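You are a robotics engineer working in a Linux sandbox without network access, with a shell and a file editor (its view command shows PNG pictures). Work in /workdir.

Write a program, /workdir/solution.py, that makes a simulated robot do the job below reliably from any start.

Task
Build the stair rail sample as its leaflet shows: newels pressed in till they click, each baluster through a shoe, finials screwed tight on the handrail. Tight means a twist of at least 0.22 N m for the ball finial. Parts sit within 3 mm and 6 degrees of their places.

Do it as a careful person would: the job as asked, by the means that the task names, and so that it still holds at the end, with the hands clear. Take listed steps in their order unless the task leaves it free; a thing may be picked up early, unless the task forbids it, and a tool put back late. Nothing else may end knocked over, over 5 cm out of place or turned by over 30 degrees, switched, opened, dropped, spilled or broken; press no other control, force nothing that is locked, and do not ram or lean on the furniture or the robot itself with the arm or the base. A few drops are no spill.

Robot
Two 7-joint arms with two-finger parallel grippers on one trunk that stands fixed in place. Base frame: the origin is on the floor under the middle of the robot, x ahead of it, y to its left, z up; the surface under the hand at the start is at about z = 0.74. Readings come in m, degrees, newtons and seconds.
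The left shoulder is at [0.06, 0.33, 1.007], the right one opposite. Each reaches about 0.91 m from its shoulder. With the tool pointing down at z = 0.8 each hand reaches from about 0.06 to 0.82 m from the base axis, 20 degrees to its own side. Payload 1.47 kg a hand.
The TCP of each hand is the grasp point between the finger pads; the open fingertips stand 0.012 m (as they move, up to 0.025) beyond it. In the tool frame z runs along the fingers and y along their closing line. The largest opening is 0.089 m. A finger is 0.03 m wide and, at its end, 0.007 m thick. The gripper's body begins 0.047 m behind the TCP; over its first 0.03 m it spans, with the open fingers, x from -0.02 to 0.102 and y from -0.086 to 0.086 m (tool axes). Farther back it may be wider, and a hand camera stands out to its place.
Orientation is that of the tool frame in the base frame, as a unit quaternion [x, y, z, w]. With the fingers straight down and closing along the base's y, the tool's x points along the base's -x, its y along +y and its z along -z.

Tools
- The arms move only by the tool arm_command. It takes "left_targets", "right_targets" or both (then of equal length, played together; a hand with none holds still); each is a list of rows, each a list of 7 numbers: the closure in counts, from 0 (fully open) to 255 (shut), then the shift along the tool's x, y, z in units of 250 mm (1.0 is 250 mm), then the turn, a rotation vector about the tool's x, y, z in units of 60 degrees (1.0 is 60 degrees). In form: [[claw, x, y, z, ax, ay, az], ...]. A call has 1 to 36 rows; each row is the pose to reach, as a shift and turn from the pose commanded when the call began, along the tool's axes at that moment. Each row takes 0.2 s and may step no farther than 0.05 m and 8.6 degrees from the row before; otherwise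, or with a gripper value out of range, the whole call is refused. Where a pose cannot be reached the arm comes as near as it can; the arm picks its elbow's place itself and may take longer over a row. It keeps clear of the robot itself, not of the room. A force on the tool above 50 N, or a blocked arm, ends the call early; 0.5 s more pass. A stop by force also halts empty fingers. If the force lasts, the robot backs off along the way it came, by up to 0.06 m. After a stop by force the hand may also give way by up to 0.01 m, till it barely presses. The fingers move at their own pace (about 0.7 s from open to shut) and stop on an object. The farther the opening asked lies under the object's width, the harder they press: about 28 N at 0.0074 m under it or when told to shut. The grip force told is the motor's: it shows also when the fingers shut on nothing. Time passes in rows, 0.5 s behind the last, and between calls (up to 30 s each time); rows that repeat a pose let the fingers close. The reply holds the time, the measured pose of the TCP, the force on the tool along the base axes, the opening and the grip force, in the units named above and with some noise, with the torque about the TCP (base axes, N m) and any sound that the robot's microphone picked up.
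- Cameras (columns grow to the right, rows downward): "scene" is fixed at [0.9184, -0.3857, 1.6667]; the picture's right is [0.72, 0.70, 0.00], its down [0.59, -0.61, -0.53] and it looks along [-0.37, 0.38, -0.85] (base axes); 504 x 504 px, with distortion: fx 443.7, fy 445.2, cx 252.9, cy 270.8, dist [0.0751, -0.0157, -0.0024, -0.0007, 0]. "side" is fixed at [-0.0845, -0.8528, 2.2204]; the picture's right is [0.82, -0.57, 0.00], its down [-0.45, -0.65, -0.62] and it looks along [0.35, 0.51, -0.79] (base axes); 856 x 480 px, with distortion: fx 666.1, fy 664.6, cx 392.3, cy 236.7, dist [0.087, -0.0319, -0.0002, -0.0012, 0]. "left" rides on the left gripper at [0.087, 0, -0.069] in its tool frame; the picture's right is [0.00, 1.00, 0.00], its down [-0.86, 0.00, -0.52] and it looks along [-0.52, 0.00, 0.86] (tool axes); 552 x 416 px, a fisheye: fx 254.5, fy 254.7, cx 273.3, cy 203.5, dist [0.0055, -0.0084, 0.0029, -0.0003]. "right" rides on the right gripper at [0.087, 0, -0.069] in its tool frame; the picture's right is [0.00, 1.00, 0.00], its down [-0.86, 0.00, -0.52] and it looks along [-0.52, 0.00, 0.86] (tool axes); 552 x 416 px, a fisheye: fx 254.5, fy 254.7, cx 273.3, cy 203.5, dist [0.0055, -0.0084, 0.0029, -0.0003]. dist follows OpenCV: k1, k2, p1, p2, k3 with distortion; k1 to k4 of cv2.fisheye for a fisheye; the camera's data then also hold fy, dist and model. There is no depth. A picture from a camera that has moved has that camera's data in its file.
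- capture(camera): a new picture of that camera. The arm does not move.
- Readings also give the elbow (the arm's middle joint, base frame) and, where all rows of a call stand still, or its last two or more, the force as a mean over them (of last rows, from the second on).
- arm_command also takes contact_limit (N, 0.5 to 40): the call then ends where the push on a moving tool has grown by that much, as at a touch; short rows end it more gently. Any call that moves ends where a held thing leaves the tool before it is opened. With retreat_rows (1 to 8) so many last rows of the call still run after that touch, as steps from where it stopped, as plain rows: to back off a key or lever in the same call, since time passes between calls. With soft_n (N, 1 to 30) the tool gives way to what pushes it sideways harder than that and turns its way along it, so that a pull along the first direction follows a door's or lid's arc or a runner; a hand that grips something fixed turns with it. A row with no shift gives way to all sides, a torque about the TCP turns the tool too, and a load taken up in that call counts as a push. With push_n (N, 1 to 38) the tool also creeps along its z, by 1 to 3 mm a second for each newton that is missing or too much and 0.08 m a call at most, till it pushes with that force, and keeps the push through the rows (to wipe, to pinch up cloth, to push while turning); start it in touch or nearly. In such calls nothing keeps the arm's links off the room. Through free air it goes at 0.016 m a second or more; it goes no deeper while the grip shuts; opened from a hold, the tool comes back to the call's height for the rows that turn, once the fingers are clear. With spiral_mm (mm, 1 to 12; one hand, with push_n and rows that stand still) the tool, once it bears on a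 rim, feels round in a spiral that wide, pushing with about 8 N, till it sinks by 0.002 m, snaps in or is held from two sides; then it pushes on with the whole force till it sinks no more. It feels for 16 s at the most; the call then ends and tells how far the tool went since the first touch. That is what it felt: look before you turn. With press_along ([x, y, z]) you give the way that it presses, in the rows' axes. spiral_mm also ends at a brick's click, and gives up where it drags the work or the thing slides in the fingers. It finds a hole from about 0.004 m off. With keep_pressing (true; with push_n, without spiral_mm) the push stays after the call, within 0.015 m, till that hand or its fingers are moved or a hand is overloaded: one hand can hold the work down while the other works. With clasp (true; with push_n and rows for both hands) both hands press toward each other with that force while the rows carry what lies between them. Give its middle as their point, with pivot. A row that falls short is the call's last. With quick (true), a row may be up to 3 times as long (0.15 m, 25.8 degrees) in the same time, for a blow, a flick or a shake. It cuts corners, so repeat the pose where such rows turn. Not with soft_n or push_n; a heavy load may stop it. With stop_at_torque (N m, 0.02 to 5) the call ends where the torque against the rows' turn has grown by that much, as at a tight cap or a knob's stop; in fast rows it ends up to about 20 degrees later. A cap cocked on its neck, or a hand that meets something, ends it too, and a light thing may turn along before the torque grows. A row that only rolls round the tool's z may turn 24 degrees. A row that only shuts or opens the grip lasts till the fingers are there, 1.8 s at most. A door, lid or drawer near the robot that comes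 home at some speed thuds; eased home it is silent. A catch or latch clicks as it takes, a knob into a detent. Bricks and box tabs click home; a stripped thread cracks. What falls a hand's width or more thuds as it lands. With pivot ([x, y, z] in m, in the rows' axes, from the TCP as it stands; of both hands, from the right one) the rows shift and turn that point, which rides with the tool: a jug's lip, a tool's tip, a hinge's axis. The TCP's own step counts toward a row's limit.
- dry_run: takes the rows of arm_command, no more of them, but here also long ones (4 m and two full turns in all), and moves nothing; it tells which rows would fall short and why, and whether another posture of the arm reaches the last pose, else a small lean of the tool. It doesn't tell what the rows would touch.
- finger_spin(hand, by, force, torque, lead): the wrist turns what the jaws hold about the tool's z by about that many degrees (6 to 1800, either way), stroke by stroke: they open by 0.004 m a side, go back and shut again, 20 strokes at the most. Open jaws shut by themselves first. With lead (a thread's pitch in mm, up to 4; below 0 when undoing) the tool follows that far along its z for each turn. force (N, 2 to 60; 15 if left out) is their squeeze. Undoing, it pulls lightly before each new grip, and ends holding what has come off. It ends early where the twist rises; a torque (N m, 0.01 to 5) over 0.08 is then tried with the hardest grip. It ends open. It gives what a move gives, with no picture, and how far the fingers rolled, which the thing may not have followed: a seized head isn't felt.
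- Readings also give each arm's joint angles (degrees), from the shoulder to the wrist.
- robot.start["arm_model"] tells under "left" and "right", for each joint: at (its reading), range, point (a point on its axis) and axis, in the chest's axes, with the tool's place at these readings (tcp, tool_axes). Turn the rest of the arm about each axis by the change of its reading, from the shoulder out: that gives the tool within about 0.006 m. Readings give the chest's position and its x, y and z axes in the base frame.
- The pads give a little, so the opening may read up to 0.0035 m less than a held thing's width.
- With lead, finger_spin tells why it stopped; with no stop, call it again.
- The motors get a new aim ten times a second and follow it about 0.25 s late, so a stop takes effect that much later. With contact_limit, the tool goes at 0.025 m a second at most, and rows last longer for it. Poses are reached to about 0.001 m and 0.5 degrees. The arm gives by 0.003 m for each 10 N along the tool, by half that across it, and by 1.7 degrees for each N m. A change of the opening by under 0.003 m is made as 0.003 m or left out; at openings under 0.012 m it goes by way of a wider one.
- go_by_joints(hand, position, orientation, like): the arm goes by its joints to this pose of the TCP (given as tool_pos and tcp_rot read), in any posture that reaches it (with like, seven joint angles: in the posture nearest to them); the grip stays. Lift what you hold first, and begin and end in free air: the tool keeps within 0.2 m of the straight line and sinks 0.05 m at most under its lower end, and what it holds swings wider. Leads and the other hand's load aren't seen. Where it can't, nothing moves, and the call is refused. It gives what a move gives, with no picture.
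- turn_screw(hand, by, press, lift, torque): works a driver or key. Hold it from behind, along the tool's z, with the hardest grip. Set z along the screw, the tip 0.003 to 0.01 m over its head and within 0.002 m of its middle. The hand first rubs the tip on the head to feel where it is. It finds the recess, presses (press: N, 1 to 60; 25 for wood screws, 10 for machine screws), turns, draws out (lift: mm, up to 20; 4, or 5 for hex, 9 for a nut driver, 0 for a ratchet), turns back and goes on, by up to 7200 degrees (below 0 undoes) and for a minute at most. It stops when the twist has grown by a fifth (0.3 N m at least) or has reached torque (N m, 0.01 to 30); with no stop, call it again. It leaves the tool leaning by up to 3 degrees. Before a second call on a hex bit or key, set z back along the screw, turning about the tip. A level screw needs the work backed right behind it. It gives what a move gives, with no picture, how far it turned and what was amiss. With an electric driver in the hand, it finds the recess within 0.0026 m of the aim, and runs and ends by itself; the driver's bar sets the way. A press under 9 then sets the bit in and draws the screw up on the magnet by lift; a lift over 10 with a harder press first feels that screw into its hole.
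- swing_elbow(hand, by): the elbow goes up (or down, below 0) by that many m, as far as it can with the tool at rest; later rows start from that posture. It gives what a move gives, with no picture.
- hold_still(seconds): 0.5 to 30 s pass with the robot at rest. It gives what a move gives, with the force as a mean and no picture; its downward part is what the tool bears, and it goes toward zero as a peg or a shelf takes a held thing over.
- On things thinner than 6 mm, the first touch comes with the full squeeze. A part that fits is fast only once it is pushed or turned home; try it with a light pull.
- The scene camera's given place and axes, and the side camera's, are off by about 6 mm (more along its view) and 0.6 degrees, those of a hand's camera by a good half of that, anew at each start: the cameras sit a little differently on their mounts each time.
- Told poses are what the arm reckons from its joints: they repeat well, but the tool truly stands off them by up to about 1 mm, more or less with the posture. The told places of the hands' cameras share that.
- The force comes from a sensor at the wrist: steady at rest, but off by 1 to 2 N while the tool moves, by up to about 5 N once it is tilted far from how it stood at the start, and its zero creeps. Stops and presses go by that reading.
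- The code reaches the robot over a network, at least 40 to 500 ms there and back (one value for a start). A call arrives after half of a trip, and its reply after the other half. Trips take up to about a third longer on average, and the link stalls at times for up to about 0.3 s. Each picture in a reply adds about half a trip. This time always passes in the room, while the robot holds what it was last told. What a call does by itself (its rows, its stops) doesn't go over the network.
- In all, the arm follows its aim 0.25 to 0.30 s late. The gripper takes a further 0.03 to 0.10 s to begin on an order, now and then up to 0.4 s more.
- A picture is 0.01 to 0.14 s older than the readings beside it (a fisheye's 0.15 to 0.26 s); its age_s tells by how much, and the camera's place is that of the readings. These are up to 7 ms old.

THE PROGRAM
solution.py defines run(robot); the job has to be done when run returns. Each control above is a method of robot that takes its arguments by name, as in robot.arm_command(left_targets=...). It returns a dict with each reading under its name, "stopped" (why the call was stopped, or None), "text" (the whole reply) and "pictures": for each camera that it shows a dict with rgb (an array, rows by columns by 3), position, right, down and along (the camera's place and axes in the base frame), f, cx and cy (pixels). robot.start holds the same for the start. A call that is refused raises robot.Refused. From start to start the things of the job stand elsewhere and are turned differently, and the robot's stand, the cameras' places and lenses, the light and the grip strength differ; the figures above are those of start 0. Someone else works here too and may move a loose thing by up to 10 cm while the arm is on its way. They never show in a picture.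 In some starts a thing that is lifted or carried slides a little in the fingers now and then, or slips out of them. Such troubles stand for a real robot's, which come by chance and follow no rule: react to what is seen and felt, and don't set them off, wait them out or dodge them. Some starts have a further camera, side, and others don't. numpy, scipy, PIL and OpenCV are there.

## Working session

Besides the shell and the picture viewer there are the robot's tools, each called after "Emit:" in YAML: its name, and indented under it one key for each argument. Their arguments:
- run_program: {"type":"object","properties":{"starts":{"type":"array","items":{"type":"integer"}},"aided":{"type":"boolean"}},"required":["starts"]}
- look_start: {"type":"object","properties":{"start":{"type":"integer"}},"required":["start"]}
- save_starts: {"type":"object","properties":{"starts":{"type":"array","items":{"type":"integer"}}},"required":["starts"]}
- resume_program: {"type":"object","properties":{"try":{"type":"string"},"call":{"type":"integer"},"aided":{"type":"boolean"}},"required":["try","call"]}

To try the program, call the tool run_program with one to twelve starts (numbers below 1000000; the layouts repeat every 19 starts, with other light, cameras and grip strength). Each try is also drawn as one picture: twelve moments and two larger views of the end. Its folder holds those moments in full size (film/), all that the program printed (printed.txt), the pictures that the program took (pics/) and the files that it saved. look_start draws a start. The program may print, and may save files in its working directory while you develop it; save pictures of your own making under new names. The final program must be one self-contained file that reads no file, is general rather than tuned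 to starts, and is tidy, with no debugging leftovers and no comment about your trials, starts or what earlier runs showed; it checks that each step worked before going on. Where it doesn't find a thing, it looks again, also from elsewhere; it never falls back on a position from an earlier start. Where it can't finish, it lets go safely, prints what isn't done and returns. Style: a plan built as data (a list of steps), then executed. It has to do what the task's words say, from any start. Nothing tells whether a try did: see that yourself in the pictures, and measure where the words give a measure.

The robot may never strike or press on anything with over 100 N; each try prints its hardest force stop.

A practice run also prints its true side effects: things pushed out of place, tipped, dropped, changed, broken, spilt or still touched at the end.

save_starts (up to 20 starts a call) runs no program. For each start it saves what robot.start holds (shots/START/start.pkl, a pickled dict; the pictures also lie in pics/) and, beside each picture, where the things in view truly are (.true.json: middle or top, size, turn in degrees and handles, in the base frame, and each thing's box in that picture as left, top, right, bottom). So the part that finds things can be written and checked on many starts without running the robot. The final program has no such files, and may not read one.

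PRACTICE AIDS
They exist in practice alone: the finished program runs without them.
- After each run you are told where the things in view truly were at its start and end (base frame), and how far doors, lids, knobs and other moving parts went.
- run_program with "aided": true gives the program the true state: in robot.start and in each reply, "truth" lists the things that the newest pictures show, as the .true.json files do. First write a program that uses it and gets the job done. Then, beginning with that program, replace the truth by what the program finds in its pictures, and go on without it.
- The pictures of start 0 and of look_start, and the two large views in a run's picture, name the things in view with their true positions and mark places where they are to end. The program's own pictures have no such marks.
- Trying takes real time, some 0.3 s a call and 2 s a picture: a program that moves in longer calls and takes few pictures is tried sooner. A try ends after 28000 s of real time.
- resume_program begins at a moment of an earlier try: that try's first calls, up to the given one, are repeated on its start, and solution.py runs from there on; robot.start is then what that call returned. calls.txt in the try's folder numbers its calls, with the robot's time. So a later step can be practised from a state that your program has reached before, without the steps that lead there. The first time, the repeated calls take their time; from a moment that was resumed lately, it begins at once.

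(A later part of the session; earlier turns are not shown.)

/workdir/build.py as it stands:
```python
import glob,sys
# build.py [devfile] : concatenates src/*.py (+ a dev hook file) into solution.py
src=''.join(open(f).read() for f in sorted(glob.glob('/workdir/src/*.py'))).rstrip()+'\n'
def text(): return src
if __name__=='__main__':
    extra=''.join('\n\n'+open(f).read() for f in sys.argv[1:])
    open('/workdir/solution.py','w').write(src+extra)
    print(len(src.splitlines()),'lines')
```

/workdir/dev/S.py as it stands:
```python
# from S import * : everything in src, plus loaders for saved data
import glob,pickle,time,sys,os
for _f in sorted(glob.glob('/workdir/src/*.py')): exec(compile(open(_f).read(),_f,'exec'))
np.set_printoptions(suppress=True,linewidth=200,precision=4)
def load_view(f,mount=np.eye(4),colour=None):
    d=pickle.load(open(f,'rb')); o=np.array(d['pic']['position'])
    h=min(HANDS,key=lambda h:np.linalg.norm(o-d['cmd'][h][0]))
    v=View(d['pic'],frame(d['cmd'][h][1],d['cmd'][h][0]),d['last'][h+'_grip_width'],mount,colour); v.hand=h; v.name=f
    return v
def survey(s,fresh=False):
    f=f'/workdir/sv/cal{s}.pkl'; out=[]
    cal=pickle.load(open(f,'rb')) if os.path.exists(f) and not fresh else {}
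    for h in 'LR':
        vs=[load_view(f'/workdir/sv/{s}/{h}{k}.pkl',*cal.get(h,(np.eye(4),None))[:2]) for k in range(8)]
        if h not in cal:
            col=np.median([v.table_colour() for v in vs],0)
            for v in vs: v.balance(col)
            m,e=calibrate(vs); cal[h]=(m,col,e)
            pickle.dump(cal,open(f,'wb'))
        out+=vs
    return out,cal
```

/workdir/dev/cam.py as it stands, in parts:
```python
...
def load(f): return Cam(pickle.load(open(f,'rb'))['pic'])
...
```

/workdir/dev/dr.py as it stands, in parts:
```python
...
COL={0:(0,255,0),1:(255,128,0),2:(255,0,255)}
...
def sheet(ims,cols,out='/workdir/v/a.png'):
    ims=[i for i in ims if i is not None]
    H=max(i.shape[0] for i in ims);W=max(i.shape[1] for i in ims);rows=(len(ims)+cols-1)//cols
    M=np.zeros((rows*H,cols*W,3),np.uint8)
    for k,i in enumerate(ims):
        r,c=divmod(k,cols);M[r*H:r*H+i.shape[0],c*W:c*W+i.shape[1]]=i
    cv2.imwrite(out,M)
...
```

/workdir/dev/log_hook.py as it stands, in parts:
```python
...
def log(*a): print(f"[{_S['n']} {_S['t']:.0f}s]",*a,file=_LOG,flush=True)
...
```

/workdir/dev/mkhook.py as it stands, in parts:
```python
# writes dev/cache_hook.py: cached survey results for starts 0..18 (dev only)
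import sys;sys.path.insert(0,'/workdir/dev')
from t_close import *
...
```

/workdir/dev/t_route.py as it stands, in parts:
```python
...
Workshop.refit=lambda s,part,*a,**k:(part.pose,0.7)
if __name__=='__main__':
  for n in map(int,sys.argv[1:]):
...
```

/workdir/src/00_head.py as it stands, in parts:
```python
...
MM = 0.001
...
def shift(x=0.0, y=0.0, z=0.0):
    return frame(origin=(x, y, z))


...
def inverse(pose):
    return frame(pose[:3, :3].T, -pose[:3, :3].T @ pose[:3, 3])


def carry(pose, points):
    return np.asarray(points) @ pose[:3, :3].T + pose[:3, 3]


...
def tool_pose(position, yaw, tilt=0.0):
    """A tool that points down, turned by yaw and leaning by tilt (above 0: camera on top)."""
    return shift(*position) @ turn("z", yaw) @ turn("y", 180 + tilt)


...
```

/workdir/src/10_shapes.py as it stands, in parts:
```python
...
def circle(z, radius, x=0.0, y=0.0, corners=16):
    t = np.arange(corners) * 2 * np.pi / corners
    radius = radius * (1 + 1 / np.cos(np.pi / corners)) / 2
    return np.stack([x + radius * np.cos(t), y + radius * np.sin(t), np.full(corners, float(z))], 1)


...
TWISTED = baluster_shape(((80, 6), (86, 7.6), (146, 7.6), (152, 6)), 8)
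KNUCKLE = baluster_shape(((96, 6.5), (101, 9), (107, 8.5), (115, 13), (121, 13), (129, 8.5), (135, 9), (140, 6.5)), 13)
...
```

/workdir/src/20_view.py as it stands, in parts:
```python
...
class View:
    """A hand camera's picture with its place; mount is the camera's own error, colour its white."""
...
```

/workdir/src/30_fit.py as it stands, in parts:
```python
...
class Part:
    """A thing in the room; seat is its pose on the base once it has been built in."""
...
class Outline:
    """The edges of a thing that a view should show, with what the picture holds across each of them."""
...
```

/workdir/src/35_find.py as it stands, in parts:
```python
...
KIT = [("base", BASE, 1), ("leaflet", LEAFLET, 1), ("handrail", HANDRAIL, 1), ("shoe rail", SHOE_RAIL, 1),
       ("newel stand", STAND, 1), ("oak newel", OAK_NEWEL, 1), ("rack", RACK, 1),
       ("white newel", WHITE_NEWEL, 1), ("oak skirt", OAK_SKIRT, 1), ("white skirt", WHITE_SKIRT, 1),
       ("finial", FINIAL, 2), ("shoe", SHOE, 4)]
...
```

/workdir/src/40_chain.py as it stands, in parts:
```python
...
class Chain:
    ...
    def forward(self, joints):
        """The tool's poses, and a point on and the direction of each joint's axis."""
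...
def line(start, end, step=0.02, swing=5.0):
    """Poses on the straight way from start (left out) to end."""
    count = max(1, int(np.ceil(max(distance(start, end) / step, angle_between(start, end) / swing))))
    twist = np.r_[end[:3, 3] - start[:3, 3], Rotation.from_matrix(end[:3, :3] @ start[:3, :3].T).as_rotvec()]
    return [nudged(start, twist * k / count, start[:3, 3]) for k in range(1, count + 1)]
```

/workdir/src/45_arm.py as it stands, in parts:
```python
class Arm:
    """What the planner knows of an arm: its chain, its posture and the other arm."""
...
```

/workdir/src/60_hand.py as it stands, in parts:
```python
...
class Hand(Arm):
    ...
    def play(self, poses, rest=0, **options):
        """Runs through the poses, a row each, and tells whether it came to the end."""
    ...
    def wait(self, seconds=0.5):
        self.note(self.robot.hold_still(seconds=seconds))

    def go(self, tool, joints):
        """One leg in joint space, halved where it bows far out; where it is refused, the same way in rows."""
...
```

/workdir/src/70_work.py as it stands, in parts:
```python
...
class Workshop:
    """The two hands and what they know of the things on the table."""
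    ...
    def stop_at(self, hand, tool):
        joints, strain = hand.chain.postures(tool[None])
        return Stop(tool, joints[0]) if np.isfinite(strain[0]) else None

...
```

```bash
cd /workdir; cut -c1-260 runs/008_start3/log.txt; sed -n '1,200p' runs/008_start1/log.txt | cut -c1-330 | grep -v 'look' | sed -n '22,62p'
```

```text
[0 0s] == build_in shoe rail
[0 0s] == take right shoe rail
[0 0s] == park left
[1 3s] go_ l dJ2 J[-34 -35  -1 126  -1  89 -34]  p [ 299.4  500.7 1100. ] F [-0.2, 0.0, 0.1] w 0.0888 
[2 5s] arm r 1r c94 d[0. 0. 0.] a0.0  p [ 405.8 -222.  1075.2] F [0.1, 0.3, 0.1] w 0.056  right joints allow a turn about the tool's z of: [340.0, -80.0]
[3 7s] go_ r dJ1 J[ 36  57   0  52   0  71 -53]  p [624.9  79.9 837.7] F [0.2, 0.2, 0.6] w 0.056 
[5 8s] look r
[5 8s]    fit shoe rail moved [-0.75 -0.25  0.  ] 0.2deg share 0.69 vs truth [-0.8  0.3  0. ] yaw 0.5 tilt 0.0/0
[6 9s] arm r 1r c94 d[ 1.29 -0.2   0.17] a0.4  p [624.6  80.8 837. ] F [0.3, 0.4, 0.3] w 0.056  right joints allow a turn about the tool's z of: [240.0, -130.0]
[7 14s] arm r 18r c94 d[-1.5  -0.97 69.81] a0.5 {'contact_limit': 8} p [624.4  79.7 766.6] F [-0.1, 0.4, 0.2] w 0.056  right joints allow a turn about the tool's z of: [240.0, -130.0]
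[8 15s] arm r 1r c255 d[0. 0. 0.] a0.0  p [624.   79.3 766.9] F [-0.2, 0.1, 0.3] w 0.0461  right joints allow a turn about the tool's z of: [240.0, -130.0]
[10 16s] look r
[10 16s]    fit shoe rail moved [-0.48 -0.78  0.  ] 0.0deg share 0.51 vs truth [-0.28  0.52  0.  ] yaw 0.5 tilt 0.0/0
[11 18s] arm r 5r c255 d[ -0.05   0.03 -45.  ] a0.0  p [624.2  79.1 812.6] F [0.1, 0.1, -1.1] w 0.0461  right joints allow a turn about the tool's z of: [240.0, -130.0]
[12 20s] go_ r dJ2 J[ 40  39   2  81  -2  60 -47]  p [538.6  88.9 850.6] F [0.2, -0.1, -1.0] w 0.0461 
[13 21s] go_ r dJ2 J[ 41  35   2  91  -2  54 -46]  p [510.7  81.5 829. ] F [-0.3, 0.0, -1.6] w 0.0461 
[15 22s] look r
[15 22s]    fit shoe rail moved [-0.08 -0.22 -1.21] 0.1deg share 0.69 vs truth [-0.17 -0.26 -1.06] yaw 0.5 tilt 0.1/0
[15 22s]    fit base moved [-0.71 -1.49  0.  ] 0.3deg share 0.55 vs truth [-1.72 -0.68  0.5 ] yaw 0.6 tilt 0.0/0
[16 23s] arm r 1r c255 d[-0.53 -0.54  0.95] a0.2  p [510.1  80.8 828.5] F [-0.4, 0.2, -1.3] w 0.0461  right joints allow a turn about the tool's z of: [250.0, -150.0]
[18 24s] look r
[18 24s]    fit shoe rail moved [-0.01  0.02  0.  ] 0.0deg share 0.70 vs truth [-1.27 -0.01 -1.48] yaw 0.5 tilt 0.1/0
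[18 24s]    fit base moved [-0.2  -0.12  0.  ] 0.1deg share 0.65 vs truth [-1.92 -0.8   0.5 ] yaw 0.6 tilt 0.0/0
[19 25s] arm r 3r c255 d[ 0.14  0.36 10.52] a0.2  p [511.3  81.8 817.9] F [0.1, 0.0, -1.0] w 0.0461  right joints allow a turn about the tool's z of: [250.0, -150.0]
[20 28s] arm r 10r c255 d[-2.53 -1.15 19.67] a0.3 {'contact_limit': 6} p [510.   80.3 800.8] F [1.0, 1.4, -1.4] w 0.0461 STOP stopped in row 10 (right hand): the force on the tool changed by as much as was asked; the commanded pose now lies on the row's line, 
[20 28s] == release right
[21 29s] arm r 1r c94 d[0. 0. 0.] a0.0  p [510.3  78.8 802. ] F [0.1, 0.4, 0.1] w 0.0564  right joints allow a turn about the tool's z of: [250.0, -150.0]
[22 31s] arm r 8r c94 d[  0.   0. -70.] a0.0  p [510.2  78.9 871.6] F [-0.2, 0.0, -0.2] w 0.0564  right joints allow a turn about the tool's z of: [250.0, -150.0]
[24 32s] look r
[24 32s]    fit shoe rail moved [-0.89 -0.61 -1.68] 0.4deg share 0.69 vs truth [-0.81 -0.46 -1.68] yaw -0.4 tilt 0.4/0
[24 32s] == build_in shoe
[24 32s] == take right shoe
[24 32s] == park left
[25 35s] arm r 1r c135 d[0. 0. 0.] a0.0  p [510.2  79.  871.7] F [-0.4, -0.1, -0.1] w 0.0424  right joints allow a turn about the tool's z of: [250.0, -150.0]
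[26 37s] go_ r dJ0 J[ 21  44   0  74  -2  67 -20]  p [ 653.6 -100.2  838.4] F [0.1, 0.3, 0.3] w 0.0424 
[28 38s] look r
[28 38s]    fit shoe moved [-0.37 -0.82  0.  ] 0.8deg share 0.83 vs truth [-0.95 -0.39  0.  ] yaw 0.6 tilt 0.0/0
[29 40s] arm r 1r c135 d[1.66 1.   0.47] a0.7  p [ 656.1 -100.7  838.3] F [0.2, -0.1, 0.7] w 0.0424  right joints allow a turn about the tool's z of: [210.0, -170.0]
[30 44s] arm r 18r c135 d[-2.46 -1.18 70.29] a0.5 {'contact_limit': 8} p [ 649.6 -106.2  767.5] F [0.3, 0.6, 0.3] w 0.0424  right joints allow a turn about the tool's z of: [220.0, -170.0]
[31 46s] arm r 1r c255 d[0. 0. 0.] a0.0  p [ 649.7 -106.1  767.7] F [0.0, 0.4, 0.4] w 0.0  right joints allow a turn about the tool's z of: [220.0, -170.0]
[31 46s] TROUBLE in take the shoe is not in the hand
[31 46s] TROUBLE in build_in the shoe is not in the hand
[31 46s] Traceback (most recent call last):
  File "solution.py", line 1485, in run
    try: _run(_Robot(robot))
         ~~~~^^^^^^^^^^^^^^^
  File "solution.py", line 1408, in run
    shop.build_in(name, seat_at(x, z))
    ~~~~~~~~~~~~~^^^^^^^^^^^^^^^^^^^^^
  File "solution.py", line 1475, in g
    try: return f(self,*a,**k)
                ~^^^^^^^^^^^^^
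  File "solution.py", line 1382, in build_in
    self.take(hand, part, move.take)
    ~~~~~~~~~^^^^^^^^^^^^^^^^^^^^^^^
  File "solution.py", line 1475, in g
    try: return f(self,*a,**k)
                ~^^^^^^^^^^^^^
  File "solution.py", line 1351, in take
    raise Trouble(f"the {part.name} is not in the hand")
<run_path>.Trouble: the shoe is not in the hand

[31 46s] end cpu 4.09708426
[20 37s] == release left
[21 38s] arm l 1r c94 d[0. 0. 0.] a0.0  p [560.3  55.5 799. ] F [0.0, 0.0, -0.2] w 0.0563  left joints allow a turn about the tool's z of: [140.0, -270.0]
[22 41s] arm l 7r c94 d[  0.   0. -70.] a0.0  p [559.8  56.5 869.8] F [-0.1, -0.3, -0.4] w 0.0563  left joints allow a turn about the tool's z of: [120.0, -270.0]
[24 42s]    fit shoe rail moved [ 0.51 -1.23 -1.75] 0.8deg share 0.73 vs truth [ 0.46 -0.21 -1.75] yaw -0.6 tilt 0.7/0
[24 42s] == build_in shoe
[24 42s] == take right shoe
[24 42s] == park left
[25 47s] go_ l dJ2 J[-34 -35  -1 127  -1  89 -34]  p [ 299.5  499.8 1099.6] F [0.5, -0.2, -0.5] w 0.0563 
[26 49s] arm r 1r c135 d[0. 0. 0.] a0.0  p [ 299.9 -500.2 1099.8] F [-0.1, 0.3, -0.3] w 0.0423  right joints allow a turn about the tool's z of: [300.0, -230.0]
[27 53s] go_ r dJ2 J[ -3  58   1  51  -1  72 -43]  p [ 760.7 -355.1  837.2] F [0.1, 0.3, -0.3] w 0.0423 
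[29 54s]    fit shoe moved [ 0.76 -0.64  0.  ] 0.2deg share 0.87 vs truth [-2.08 -0.7   0.  ] yaw 0.1 tilt 0.0/0
[30 57s] arm r 1r c135 d[2.96 0.9  0.44] a0.3  p [ 763.7 -352.7  835.6] F [0.1, 0.3, -0.4] w 0.0423  right joints allow a turn about the tool's z of: [230.0, -140.0]
[31 62s] arm r 18r c135 d[-2.66  0.3  68.55] a0.1 {'contact_limit': 8} p [ 762.3 -354.8  767.8] F [-0.3, 0.0, -0.2] w 0.0423  right joints allow a turn about the tool's z of: [230.0, -140.0]
[32 64s] arm r 1r c255 d[0. 0. 0.] a0.0  p [ 762.4 -354.8  768.1] F [0.0, 0.0, 0.0] w 0.0318  right joints allow a turn about the tool's z of: [230.0, -140.0]
[34 66s]    fit shoe moved [ 0.1  -0.22  0.  ] 0.1deg share 0.89 vs truth [-1.97 -0.92  0.  ] yaw 0.2 tilt 0.0/0
[35 68s] arm r 5r c255 d[  0.03  -0.11 -45.  ] a0.0  p [ 762.3 -355.   812.7] F [-0.1, 0.4, -0.8] w 0.0318  right joints allow a turn about the tool's z of: [230.0, -140.0]
[36 70s] go_ r dJ0 J[ -3  58   2  39  -2  83 -44]  p [ 762.2 -354.3  902.4] F [-0.4, 0.2, -0.9] w 0.0318 
[37 72s] go_ r dJ2 J[ 44  58   2  49  -2  73 -44]  p [561.3 161.  839.9] F [0.3, -0.4, -0.6] w 0.0318 
[39 74s]    fit shoe moved [ 0.01 -0.78 -0.8 ] 0.6deg share 0.43 vs truth [-1.04 -1.87 -0.51] yaw 0.4 tilt 0.8/0
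[39 74s]    fit base moved [-1.66 -1.27  0.  ] 0.2deg share 0.60 vs truth [-1.71 -1.03  0.5 ] yaw -0.2 tilt 0.0/0
[40 76s] arm r 1r c255 d[-0.67 -1.5  -0.49] a0.9  p [561.1 159.5 840.6] F [-0.1, -0.2, -0.8] w 0.0318  right joints allow a turn about the tool's z of: [230.0, -140.0]
[42 78s]    fit shoe moved [-0.02 -0.47 -0.67] 0.8deg share 0.45 vs truth [-0.45 -2.17 -1.35] yaw -0.1 tilt 0.9/0
[42 78s]    fit base moved [ 0.01 -0.16  0.  ] 0.0deg share 0.62 vs truth [-1.7  -1.19  0.5 ] yaw -0.2 tilt 0.0/0
[43 80s] arm r 4r c255 d[-0.73 -0.02 19.65] a0.9  p [560.9 158.4 820.7] F [-0.1, 0.2, -0.9] w 0.0318  right joints allow a turn about the tool's z of: [230.0, -140.0]
[44 82s] arm r 3r c255 d[-0.67 -0.75  4.91] a0.5 {'contact_limit': 6} p [560.1 158.3 816.7] F [0.1, 0.2, 1.1] w 0.0318  right joints allow a turn about the tool's z of: [230.0, -140.0]
[44 82s] == release right
[45 84s] arm r 1r c135 d[0. 0. 0.] a0.0  p [560.4 157.9 815.6] F [0.3, 0.0, 0.0] w 0.042  right joints allow a turn about the tool's z of: [230.0, -140.0]
[46 86s] arm r 7r c135 d[  0.   0. -70.] a0.0  p [560.3 156.4 885.7] F [0.1, -0.3, -0.5] w 0.042  right joints allow a turn about the tool's z of: [230.0, -140.0]
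[48 88s]    fit shoe moved [-0.52 -0.24 -1.59] 0.4deg share 0.78 vs truth [-1.04 -1.65 -1.59] yaw 0.5 tilt 0.3/0
[48 88s] == build_in shoe
[48 88s] == take right shoe
[48 88s] == park left
[49 93s] go_ r dJ0 J[10 19  0 84  0 77 -9]  p [ 627.8 -234.3 1019.6] F [-0.2, 0.0, -0.2] w 0.042 
[50 95s] go_ r dJ6 J[  2   8  -8 111   1  62   2]  p [ 562.5 -380.6  948.2] F [-0.1, 0.1, 0.1] w 0.042 
[51 98s] go_ r dJ2 J[ -1  19  -2 116   1  46  17]  p [ 577.2 -353.7  837.1] F [0.0, -0.1, 0.0] w 0.042 
[53 99s]    fit shoe moved [-0.55 -0.39  0.  ] 0.0deg share 0.90 vs truth [-2.29 -0.37  0.  ] yaw 0.2 tilt 0.0/0
[54 101s] arm r 1r c135 d[1.94 0.07 0.22] a0.4  p [ 578.1 -355.5  837. ] F [-0.4, 0.1, -0.7] w 0.042  right joints allow a turn about the tool's z of: [190.0, -230.0]
[55 106s] arm r 18r c135 d[-2.25 -0.46 69.93] a0.5 {'contact_limit': 8} p [ 576.9 -354.   767.1] F [0.2, -0.2, -0.1] w 0.042  right joints allow a turn about the tool's z of: [190.0, -230.0]
[56 108s] arm r 1r c255 d[0. 0. 0.] a0.0  p [ 576.9 -354.   767.5] F [0.3, -0.4, -0.1] w 0.0318  right joints allow a turn about the tool's z of: [190.0, -230.0]
[58 109s]    fit shoe moved [-0.3  -0.88  0.  ] 0.2deg share 0.88 vs truth [-2.6  -0.25  0.  ] yaw -0.1 tilt 0.0/0
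[59 112s] arm r 5r c255 d[  0.06   0.1  -45.  ] a0.0  p [ 576.8 -354.2  812.5] F [0.1, 0.1, -0.8] w 0.0318  right joints allow a turn about the tool's z of: [190.0, -230.0]
```

```bash
cd /workdir; cat > dev/lg.sh <<'EOF'
#!/bin/bash
# lg.sh run start from to : compact log between call numbers
awk -v a=$3 -v b=$4 '{n=substr($1,2)+0; if ($1 ~ /^\[[0-9]/ && n>=a && n<=b) print}' /workdir/runs/$1_start$2/log.txt | grep -v '\] look' | sed -E 's/ (left|right) joints allow a turn about the tool.s z of: \[[^]]*\]//; s/stopped in row ([0-9]+) \((left|right) hand\): the force on the tool changed by as much as was asked.*/touch@\1/; s/  +/ /g; s/\[ /[/g' | cut -c1-${5:-220}
EOF
chmod +x dev/lg.sh; grep -n 'build_in' runs/008_start1/log.txt | tr '\n' ' '; echo; dev/lg.sh 008 1 122 152 400;  grep -h 'spiral' runs/008_start*/log.txt | sed -E 's/.*w 0\.[0-9]+//' | cut -c1-420 | head -8
```

```text
1:[0 0s] == build_in shoe rail 31:[24 42s] == build_in shoe 61:[48 88s] == build_in shoe 91:[72 132s] == build_in shoe 124:[99 180s] == build_in shoe 154:[123 225s] == build_in twisted baluster 185:[148 286s] == build_in knuckle baluster 213:[170 334s] == build_in knuckle baluster 241:[192 380s] == build_in twisted baluster 270:[215 440s] == build_in white newel 301:[240 488s] == build_in oak newel 
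[123 225s] fit shoe moved [-2.02 -0.79 -1.34] 1.4deg share 0.77 vs truth [-2.48 -0.61 -1.34] yaw 0.1 tilt 1.4/0
[123 225s] == build_in twisted baluster
[123 225s] == take right twisted baluster
[123 225s] == park left
[124 230s] arm r 1r c190 d[0. 0. 0.] a0.0 p [543.6 -45.3 884.8] F [-0.2, -0.3, -0.4] w 0.022 
[125 232s] go_ r dJ0 J[32 16 -1 106 -4 53 34] p [543.7 -45.9 925.4] F [-0.1, 0.1, 0.3] w 0.022 
[126 234s] go_ r dJ0 J[8 18 0 92 -3 61 17] p [661.1 -259.1 997.5] F [0.1, 0.1, -0.2] w 0.022 
[128 236s] fit twisted baluster moved [0.72 -0.21 0. ] 1.2deg share 0.44 vs truth [-1.25 -0.26 -0.5 ] yaw 1.4 tilt 0.0/0
[129 238s] arm r 1r c190 d[3.27 1.63 0.57] a1.2 p [664.5 -263.5 997.7] F [-0.1, 0.1, 0.0] w 0.022 
[130 243s] arm r 18r c190 d[-2.57 -1.64 69.6 ] a0.0 {'contact_limit': 8} p [674.4 -262.3 928.1] F [0.0, 0.2, -0.3] w 0.022 
[131 245s] arm r 1r c255 d[0. 0. 0.] a0.0 p [674.4 -262.4 928.5] F [-0.2, 0.0, -0.1] w 0.0129 
[133 246s] fit twisted baluster moved [0.26 0.6 0. ] 1.4deg share 0.27 vs truth [-1. 0.34 -0.5 ] yaw -1.0 tilt 0.0/0
[134 249s] arm r 5r c255 d[7.81 -0.11 -44.32] a0.0 p [673.6 -262.7 973.7] F [0.0, 0.1, -1.3] w 0.0129 
[135 251s] go_ r dJ1 J[30 25 0 71 -6 76 34] p [613.5 -29.1 1058. ] F [0.3, 0.3, -1.4] w 0.0129 
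[136 253s] go_ r dJ3 J[46 47 2 43 -9 83 49] p [556.3 160.2 1006.6] F [-0.3, 0.2, -1.4] w 0.0129 
[138 254s] fit twisted baluster moved [2.16 -0.02 -0.12] 2.0deg share 0.28 vs truth [1.5 -0.16 -0.57] yaw -1.4 tilt 1.9/0
[138 254s] fit base moved [0.58 -0.27 0. ] 0.2deg share 0.81 vs truth [-2.09 -0.94 0.5 ] yaw -0.2 tilt 0.0/0
[139 256s] arm r 1r c255 d[1.09 0.27 1.97] a2.2 p [557.8 159.2 1005.5] F [-0.4, 0.1, -0.7] w 0.0129 
[141 258s] fit twisted baluster moved [0.92 0.07 -0.89] 1.2deg share 0.29 vs truth [2.38 0.56 -1.54] yaw -1.1 tilt 1.4/2
[141 258s] fit base moved [-0.04 0.12 0. ] 0.0deg share 0.80 vs truth [-2.13 -0.82 0.5 ] yaw -0.2 tilt 0.0/0
[142 260s] arm r 2r c255 d[-0.45 0.21 8.88] a1.5 p [558.8 158.8 996.5] F [-0.4, 0.8, -1.5] w 0.0129 
[143 263s] arm r 34r c255 d[-9.74 0.13 66.01] a0.1 {'contact_limit': 6} p [558.6 158.7 992.5] F [0.2, 0.3, 0.2] w 0.0129 STOP touch@7
[144 280s] arm r 3r c255 d[0. 0. 0.] a0.0 {'push_n': 12, 'spiral_mm': 4} p [558.5 158.7 991.4] F [0.8, 0.0, 6.7] w 0.0129 the right tool went since the first touch: [-0.0001, 0.0, -0.0011]
[144 280s] == release right
[145 282s] arm r 1r c190 d[0. 0. 0.] a0.0 p [558.4 158.8 991.3] F [-0.1, -0.1, -0.3] w 0.0227 
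[146 284s] arm r 7r c190 d[0. 0. -70.] a0.0 p [551.6 156.9 1022.8] F [-0.1, 0.4, 0.2] w 0.0227 right hand out of reach, approached as far as the arm can: row 5 (row 5: the arm is stretched; short by 0.011 m and 0.0 degrees)
[148 286s] fit twisted baluster moved [-0.25 0.22 0.9 ] 1.7deg share 0.03 vs truth [-99.21 1.19 73.4 ] yaw 0.0 tilt 1.7/107
[148 286s] == build_in knuckle baluster
[148 286s] == take right knuckle baluster
[148 286s] == park left
[149 292s] go_ r dJ2 J[9 17 -2 90 0 73 15] p [617.4 -254.1 1000.7] F [0.1, 0.0, -0.2] w 0.0227 
[151 294s] fit knuckle baluster moved [-0.21 -0.54 0. ] 0.2deg share 0.41 vs truth [-2.29 -1.09 -0.5 ] yaw 0.2 tilt 0.0/0
[152 296s] arm r 1r c190 d[1.56 0.98 0.49] a0.3 p [618.3 -254.9 999.9] F [0.0, 0.2, -0.2] w 0.0227 
  right joints allow a turn about the tool's z of: [130.0, -230.0] the right tool went since the first touch: [-0.0001, 0.0, -0.0011]
  right joints allow a turn about the tool's z of: [160.0, -230.0] the right tool went since the first touch: [-0.0002, -0.0005, -0.0032]
  left joints allow a turn about the tool's z of: [80.0, -340.0] the left tool went since the first touch: [0.0005, 0.0017, -0.0011]
  right joints allow a turn about the tool's z of: [140.0, -240.0] the right tool went since the first touch: [-0.0007, -0.0001, -0.0012]
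  right joints allow a turn about the tool's z of: [160.0, -210.0] the right tool went since the first touch: [0.0008, 0.0018, -0.0013]
  right joints allow a turn about the tool's z of: [140.0, -210.0] the right tool went since the first touch: [-0.0006, 0.0004, -0.0011]
  right joints allow a turn about the tool's z of: [160.0, -200.0] the right tool went since the first touch: [0.0001, 0.0002, -0.001]
  right joints allow a turn about the tool's z of: [240.0, -140.0] the right tool went since the first touch: [0.0026, 0.0014, -0.0013]
```

View /workdir/runs/008_start1/film.png

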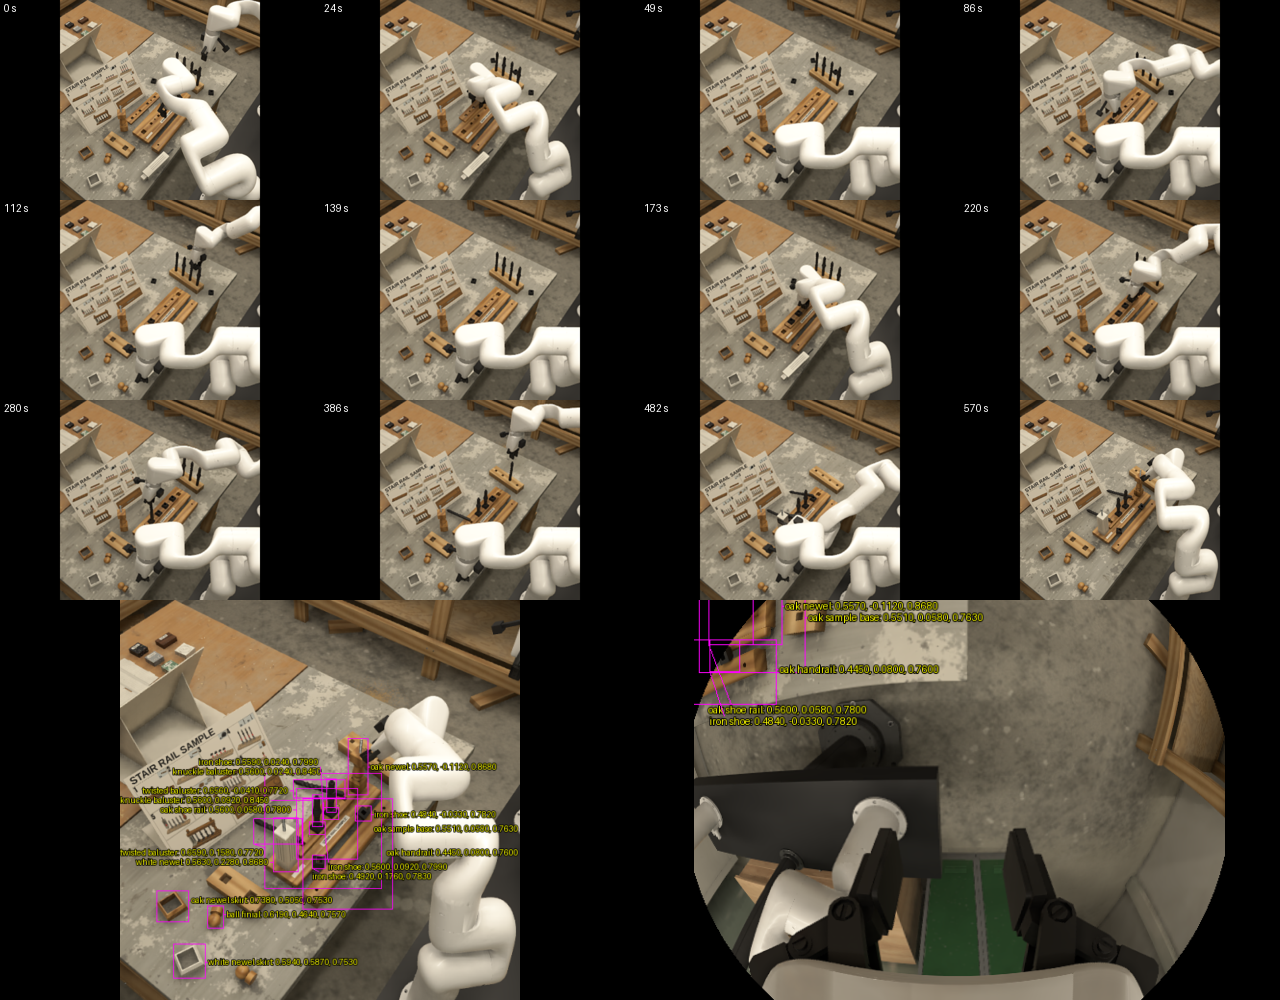

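```bash
cd /workdir; cat > dev/rv.py <<'EOF'
# views saved by log_hook
import sys;sys.path.insert(0,'/workdir/dev')
from dr import *
SH={n:x for n,x,_ in KIT}; SH.update({'twisted baluster':TWISTED,'knuckle baluster':KNUCKLE})
def rv(run,s,n):
    d=pickle.load(open(f'/workdir/runs/{run:03d}_start{s}/v{n:04d}.pkl','rb'));pic=dict(d['pic']);pic['rgb']=cv2.imdecode(pic['rgb'],1)
    v=View(pic,d['tool'],d['opening'],d['mount'],d['colour']);v.d=d;v.parts=[];v.held=None
    for name,pose,seat,held in d['parts']:
        p=Part(name,SH[name],pose);p.seat=seat;v.parts.append(p)
        if held: v.held=p
    return v
def nums(run,s): return sorted(int(f[-8:-4]) for f in glob.glob(f'/workdir/runs/{run:03d}_start{s}/v0*.pkl')+glob.glob(f'/workdir/runs/{run:03d}_start{s}/v1*.pkl'))
def over(v,parts=None,scale=2,box=None,gam=0.6,dots=True):
    im=cv2.resize((255*(np.clip(v.rgb[...,::-1],0,255)/255)**gam).astype(np.uint8),None,fx=scale,fy=scale,interpolation=cv2.INTER_CUBIC)
    for p in (v.parts if parts is None else parts) if dots else []:
        o=Outline(p.shape,p.pose,v,[q for q in v.parts if q is not p],3)
        for q,k in zip(o.pixels,o.kind if o.count else []): cv2.circle(im,tuple(np.round(((q+.5)*scale-.5)*4).astype(int)),4,COL[k],-1,cv2.LINE_AA,2)
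    if box: x0,y0,x1,y1=[int(k*scale) for k in box];im=im[y0:y1,x0:x1]
    return im
if __name__=='__main__':
    # rv.py scale box|- dots run:start:n ...
    sc=float(sys.argv[1]);box=None if sys.argv[2]=='-' else tuple(map(int,sys.argv[2].split(',')));ims=[]
    for a in sys.argv[4:]:
        v=rv(*map(int,a.split(':')))
        for dots in {'0':[False],'1':[True],'2':[False,True]}[sys.argv[3]]:
            im=np.ascontiguousarray(over(v,None,sc,box,dots=dots));cv2.putText(im,a,(3,14),0,0.5,(0,0,255),1);ims.append(im)
    sheet(ims,max(1,min(len(ims),1900//ims[0].shape[1])))
EOF
python3 dev/rv.py 3.5 210,60,340,340 2 8:1:133 8:1:138 8:1:141 8:1:161; python3 - <<'EOF'
import sys;sys.path.insert(0,'/workdir/dev')
from rv import *
v=rv(8,1,148);print(np.degrees(v.d['joints']))
st=pickle.load(open('/workdir/shots/1/start.pkl','rb'));a=Arm('right',st)
T,P,A=a.chain.forward(v.d['joints'][1]);print(np.linalg.norm(P[0,5]-P[0,1]),P[0])
for j4 in (0,10,18,25,30,35,40,45):
    q=v.d['joints'][1].copy();q[3]=np.radians(j4);T,P,A=a.chain.forward(q);print(j4,np.linalg.norm(P[0,5]-P[0,1]))
EOF
grep -h "out of reach" runs/008*/log.txt | cut -c1-60,150-400
```

```text
[[-33.5 -35.3  -1.5 126.5  -0.5  88.7 -34.9]
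 [ 46.2  59.8   2.8  17.1  -7.6  98.5  46. ]]
0.6480240657707007 [[ 0.0599 -0.33    1.0072]
 [ 0.0599 -0.33    1.0072]
 [ 0.2351 -0.1472  1.1546]
 [ 0.2515 -0.1263  1.1093]
 [ 0.4693  0.1026  1.2624]
 [ 0.4693  0.1026  1.2624]
 [ 0.5333  0.1572  1.1722]]
0 0.636010499758539
10 0.644764375148608
18 0.6482610344167512
25 0.6487477260214458
30 0.6476234906660868
35 0.6452749001621642
40 0.6417065177183199
45 0.6369252791552561
[146 284s] arm r 7r c190 d[  0.   0. -70.] a0.0  p [ 551.6  the arm can: row 5 (row 5: the arm is stretched; short by 0.011 m and 0.0 degrees) right joints allow a turn about the tool's z of: [130.0, -220.0]
```

View /workdir/v/a.png

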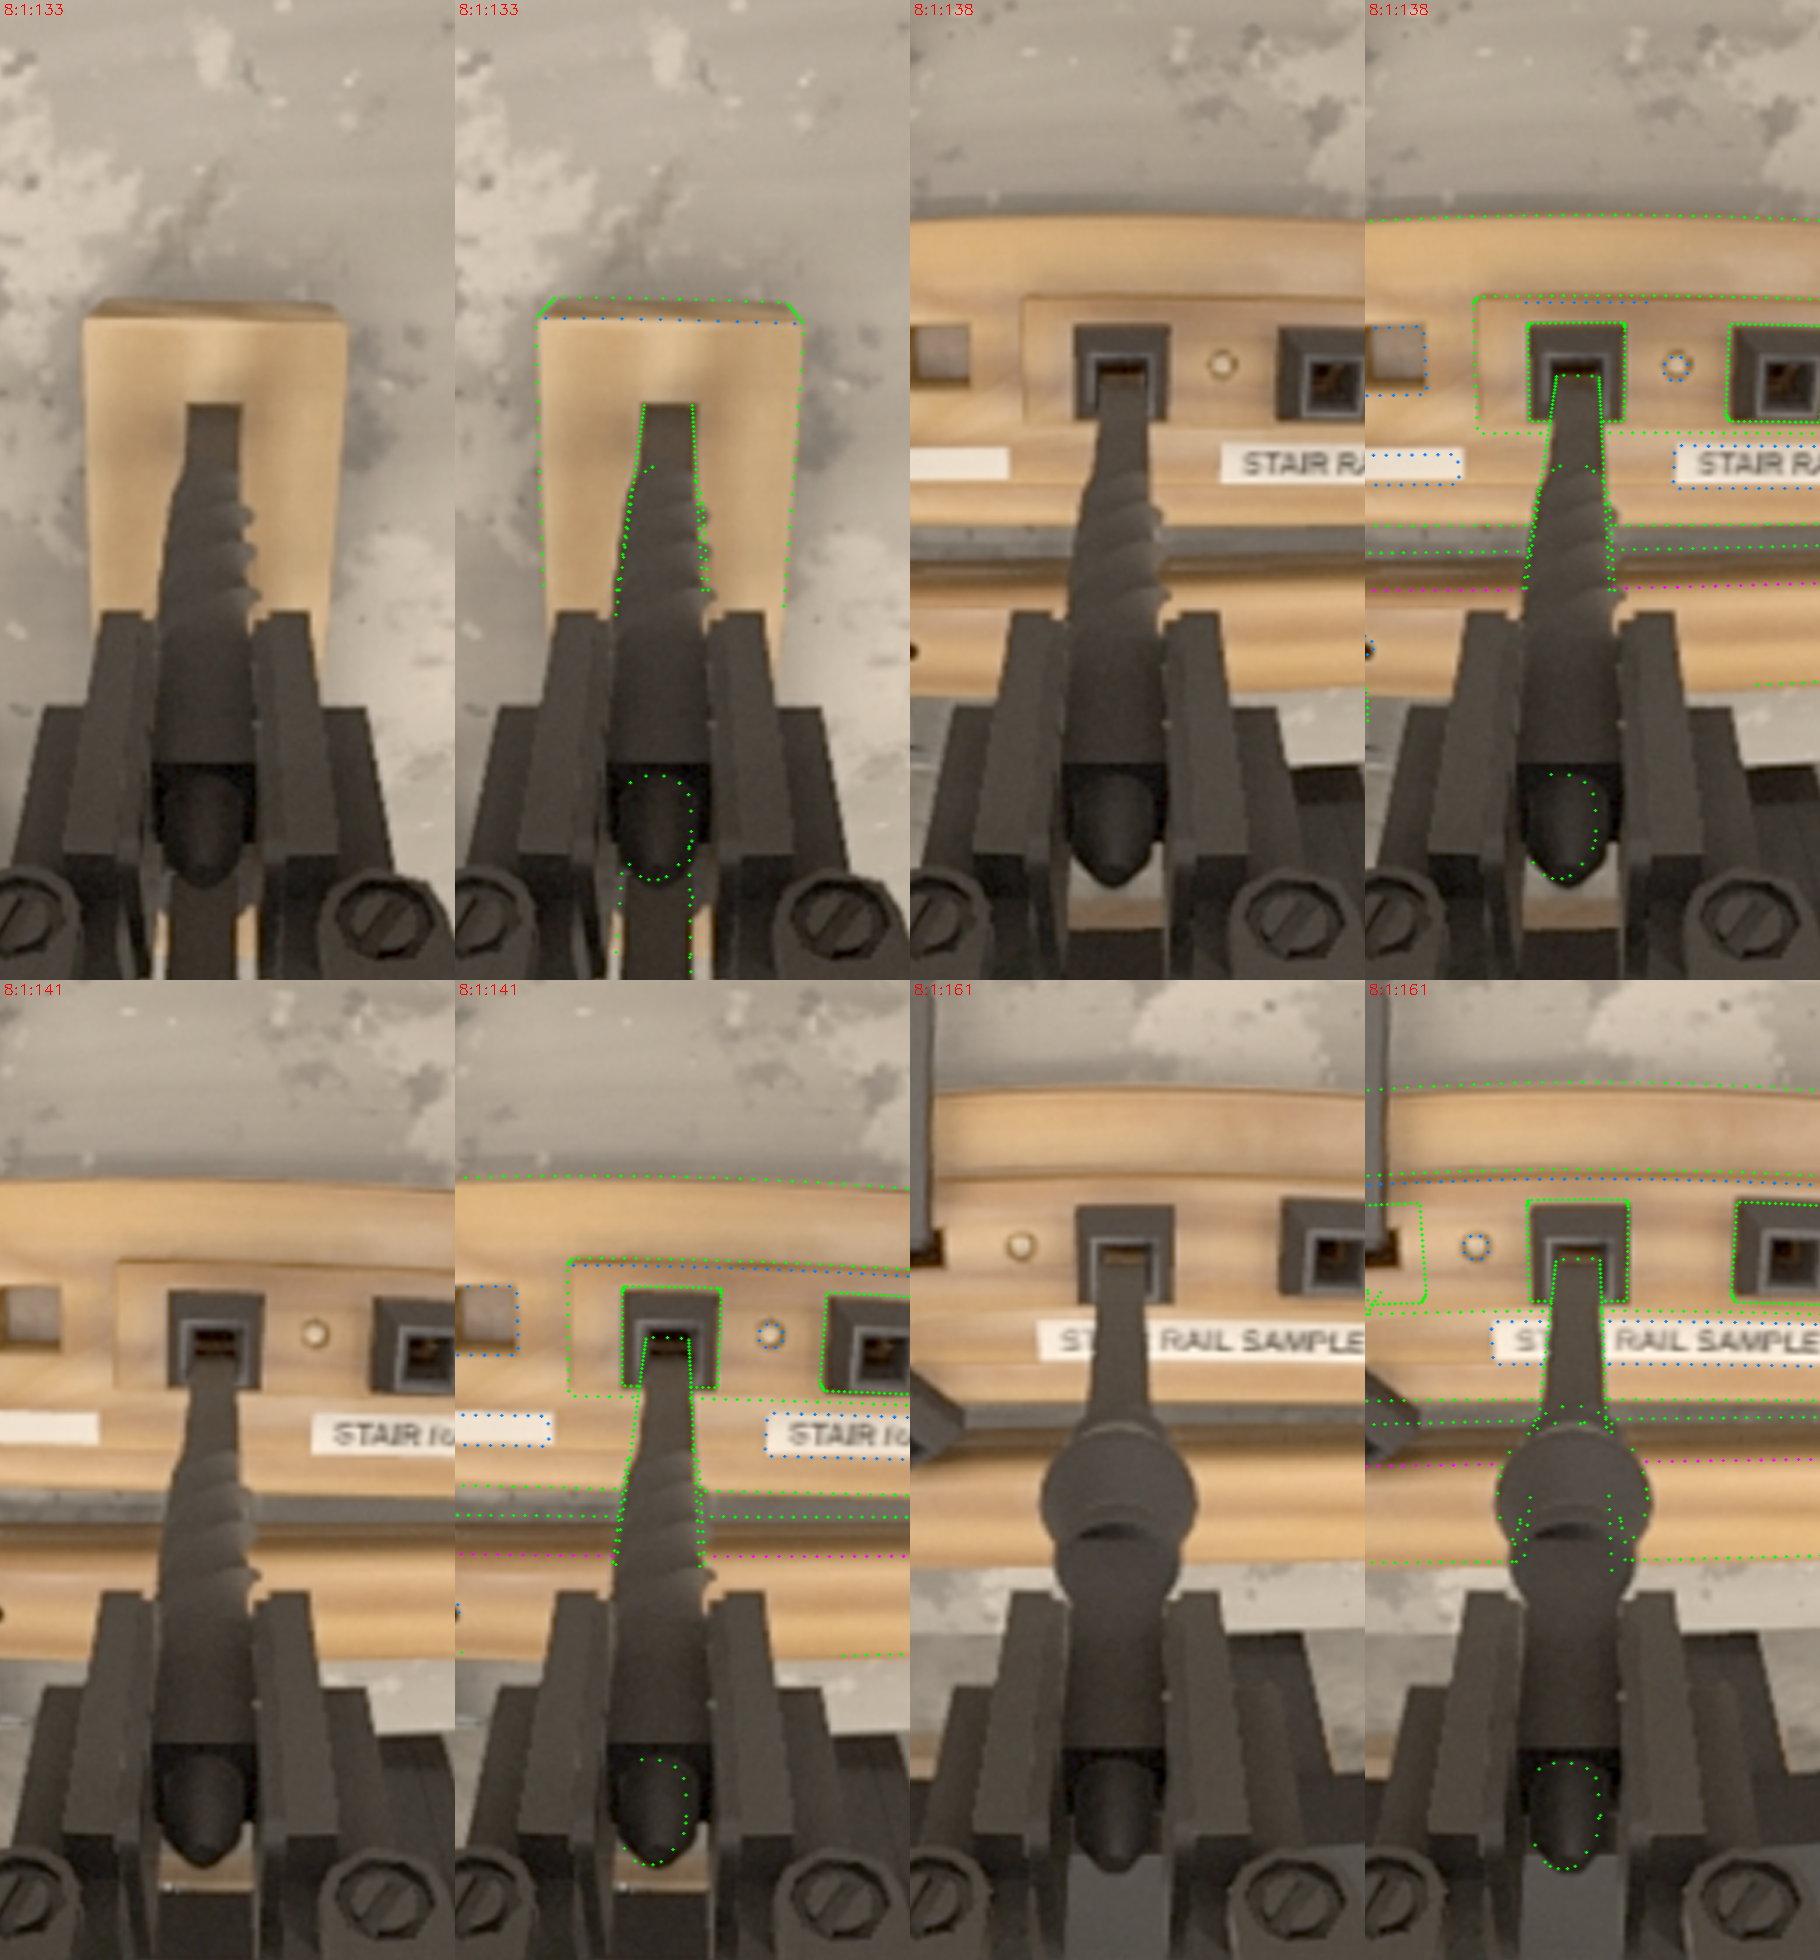

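```bash
cd /workdir; cat > dev/x_ctrl.py <<'EOF'
def run(robot):
    shop=Workshop(robot);h=shop.hands[1];f=open('log.txt','w');np.set_printoptions(suppress=True,precision=2)
    aim=[None]
    def rep(tag):
        e=(h.tool[:3,3]-aim[0][:3,3])*1000;r=Rotation.from_matrix(h.tool[:3,:3]@aim[0][:3,:3].T).as_rotvec(degrees=True)
        return f"{tag}{np.round(e,1)}{np.round(r,1)}"
    def rel(d,n=1,waits=1,rest=0,**k):
        D=shift(*np.array(d)*MM)@aim[0];t=h.tool;h.tool=aim[0];h.play(line(aim[0],D,np.linalg.norm(d)*MM/n+1e-7),rest,**k);aim[0]=D
        out=[rep('')]
        for i in range(waits): h.wait();out.append(rep(' '))
        print(d,n,*out,file=f,flush=True)
    aim[0]=tool_pose((0.55,-0.05,0.98),180);h.go(*shop.stop_at(h,aim[0]));out=[rep('')]
    for i in range(4): h.wait();out.append(rep(' '))
    print('go',*out,file=f)
    for i in range(5): rel((0.5,0,0))
    for i in range(5): rel((-0.5,0,0))
    for i in range(4): rel((0,0.5,0))
    for i in range(4): rel((0,-0.5,0))
    rel((0,0,-70),18,3,contact_limit=8);rel((0,0,70),7,3);rel((0,0,-20),4,2);rel((0,0,-10),10,2);rel((0,0,-10),10,2);rel((0,0,2),1,2)
    rel((3,0,0),1,2);rel((0,3,0),1,2);rel((-3,0,0),1,2);rel((0,-3,0),1,2)
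    for i in range(3): rel((0,0,0.001),1,1)
EOF
python3 build.py dev/x_ctrl.py; cat > dev/inhand.py <<'EOF'
import sys;sys.path.insert(0,'/workdir/dev')
from rv import *
np.set_printoptions(precision=1)
def tr(d,name,near):
    T=[t for t in d['truth'] or [] if name.split()[-1]==t['name'].split()[-1]]
    return min(T,key=lambda t:np.linalg.norm(near-t['centre'])) if T else None
run=int(sys.argv[1])
for s in map(int,sys.argv[2:]):
    prev=None;row=[]
    for n in nums(run,s):
        d=pickle.load(open(f'/workdir/runs/{run:03d}_start{s}/v{n:04d}.pkl','rb'));held=[p for p in d['parts'] if p[3]]
        if held:
            name,pose=held[0][:2];m=carry(pose,SH[name].middle)
            for e in ([prev] if not row else [])+[d]:
                t=tr(e,name,carry(e['tool']@inverse(d['tool']),m))
                row.append(f"{carry(inverse(e['tool']),t['centre'])*1000}t{t['tilt']}" if t else '-')
            last=name
        elif row: print(s,n,last,*row);row=[]
        prev=d
EOF
python3 dev/inhand.py 8 1 5 7 10
```

```text
1408 lines
1 24 shoe rail [-2.1  1.2 19.6]t0 [-2.8  1.6 19.4]t0 [-3.1  1.8 20. ]t0
1 48 shoe [ 3.5  1.  17.3]t0 [ 2.6  1.4 17.6]t0 [ 2.4  0.8 17.5]t0
1 72 shoe [ 4.1 -0.8 16.8]t0 [ 4.6 -1.3 16.5]t1 [ 4.  -1.2 15.9]t0
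1 99 shoe [-2.6  0.5 17.2]t0 [-3.6 -0.9 16.9]t0 [-3.  -0.1 17.1]t0
1 123 shoe [ 4.8 -0.1 18.5]t0 [ 4.1 -1.2 18.5]t0 [ 4.5 -1.2 18.5]t1
1 148 twisted baluster [-9.  -0.2 85.2]t0 [-9.4 -0.6 85.2]t0 [-9.4  0.  85.2]t2
1 170 knuckle baluster [ 3.5 -1.2 87.9]t0 [ 3.4 -0.6 87.5]t0 [ 3.5 -0.8 88.6]t0
1 192 knuckle baluster [ 4.1 -1.  87.7]t0 [ 3.  -1.  87.4]t0 [ 3.9 -0.5 87.6]t0
1 215 twisted baluster [ 3.5 -1.2 87.7]t0 [ 3.1 -0.9 88.2]t0 [ 3.1 -0.3 88.2]t6
1 240 white newel [42.5  1.5 19.4]t90 [41.5  0.5 21.7]t0 [41.2 -0.2 22. ]t1
1 268 oak newel [25.2 -1.  46.3]t0 [25.1  1.  47.6]t0 [25.2  0.7 47.8]t0
5 25 shoe rail [ 1.6  0.4 19.4]t0 [ 1.2  0.2 19.9]t0 [ 1.7  0.6 19.7]t0
5 49 shoe [ 3.  -0.8 15.6]t0 [ 3.6 -0.3 15.7]t0 [ 3.8 -0.8 16. ]t0
5 74 shoe [-0.6 -1.5 17.4]t0 [ 1.  -0.7 17.2]t0 [ 1.6 -0.7 17.3]t0
5 99 shoe [ 2.2 -0.6 16.4]t0 [ 2.1 -0.9 15.7]t0 [ 2.6 -0.9 16.7]t0
5 124 shoe [ 1.1 -1.  17.9]t0 [ 1.7 -0.3 17.9]t1 [ 1.7 -0.6 17.7]t1
5 149 twisted baluster [ 1.7 -1.1 87.2]t0 [ 2.5 -0.6 88. ]t0 [ 1.7 -0.8 88.1]t2
5 171 knuckle baluster [ 8.6 -0.7 84.1]t0 [ 9.6 -0.1 84.3]t0 [ 9.5  0.  84.4]t3
5 194 knuckle baluster [33.9 -0.9 76.3]t0 [33.5 -0.1 76.3]t0 [33.6 -0.5 76.8]t1
5 216 twisted baluster [32.5 -0.3 77.2]t0 [32.5 -1.  77.1]t0 [31.6 -0.8 77.3]t3
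5 241 white newel [33.4  1.2 12.8]t90 [34.1 -0.5 11.7]t0 [33.6 -0.7 11.4]t0
5 265 oak newel [-38.5   1.   38.1]t90 [-39.5   0.5  35.8]t0 [-39.3   0.9  36.3]t0
7 24 shoe rail [ 2.3 -0.4 20.1]t0 [ 2.  -0.6 20.5]t0 [ 1.9 -0.8 20.8]t1
7 47 shoe [ 2.4 -1.  16.4]t0 [ 2.4 -0.2 16.6]t0 [ 2.3 -0.3 16.1]t0
7 68 shoe [ 1.3 -1.8 16.3]t0 [ 1.6 -1.5 16.6]t0 [ 1.1 -2.1 16.4]t1
7 90 shoe [-1.1 -1.4 16.6]t0 [-0.3 -1.6 16.9]t1 [-1.1 -1.5 16.6]t1
7 114 shoe [ 6.  -1.6 18.5]t0 [ 6.7 -2.  17.7]t0 [ 6.9 -2.  17.8]t1
7 139 twisted baluster [ 1.3 -1.5 88. ]t0 [ 1.3 -0.4 88.3]t0 [ 1.7 -1.  87.3]t2
7 161 knuckle baluster [14.1 -2.1 83.2]t0 [13.1 -1.9 82.7]t0 [13.4 -1.8 83.3]t0
7 186 knuckle baluster [-11.1  -0.2  83.5]t0 [-10.9   0.1  83.7]t0 [-11.6  -0.1  83.9]t1
7 209 twisted baluster [31.6 -1.6 77.1]t0 [30.4 -1.2 77.8]t0 [30.9 -1.2 77.6]t1
10 24 shoe rail [-1.4  1.  20.5]t0 [-1.7  0.9 20.6]t0 [-1.2  1.  20.3]t0
10 47 shoe [ 2.  -1.8 16.3]t0 [ 2.5  0.1 16. ]t0 [ 3.  -0.3 16.4]t1
10 71 shoe [ 3.5  0.9 17.2]t0 [ 2.3  1.3 17.6]t4 [ 2.4  1.4 18.3]t3
10 95 shoe [ 2.4 -0.3 16.1]t0 [ 2.2  0.4 17.8]t0 [ 2.9  0.  17.7]t0
10 120 shoe [ 0.8 -0.9 17.8]t0 [ 1.3  0.3 17.5]t0 [ 1.4 -0.1 17.4]t1
10 145 twisted baluster [ 1.6  1.  88.3]t0 [ 2.   1.  88.5]t0 [ 2.1  0.5 88.7]t2
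10 167 knuckle baluster [ 3.3 -0.1 87. ]t0 [ 3.9  0.1 87.3]t1 [ 3.9 -0.4 87. ]t1
10 192 knuckle baluster [-6.1  1.5 84.8]t0 [-5.5  1.2 85.5]t0 [-5.6  1.4 85.4]t1
10 216 twisted baluster [15.3  0.7 84.3]t0 [14.9  0.3 84.1]t0 [14.6 -0.2 84.8]t6
10 241 white newel [24.7  0.9 50.1]t0 [23.3  0.1 50.4]t0 [23.5  0.1 50.3]t1
```

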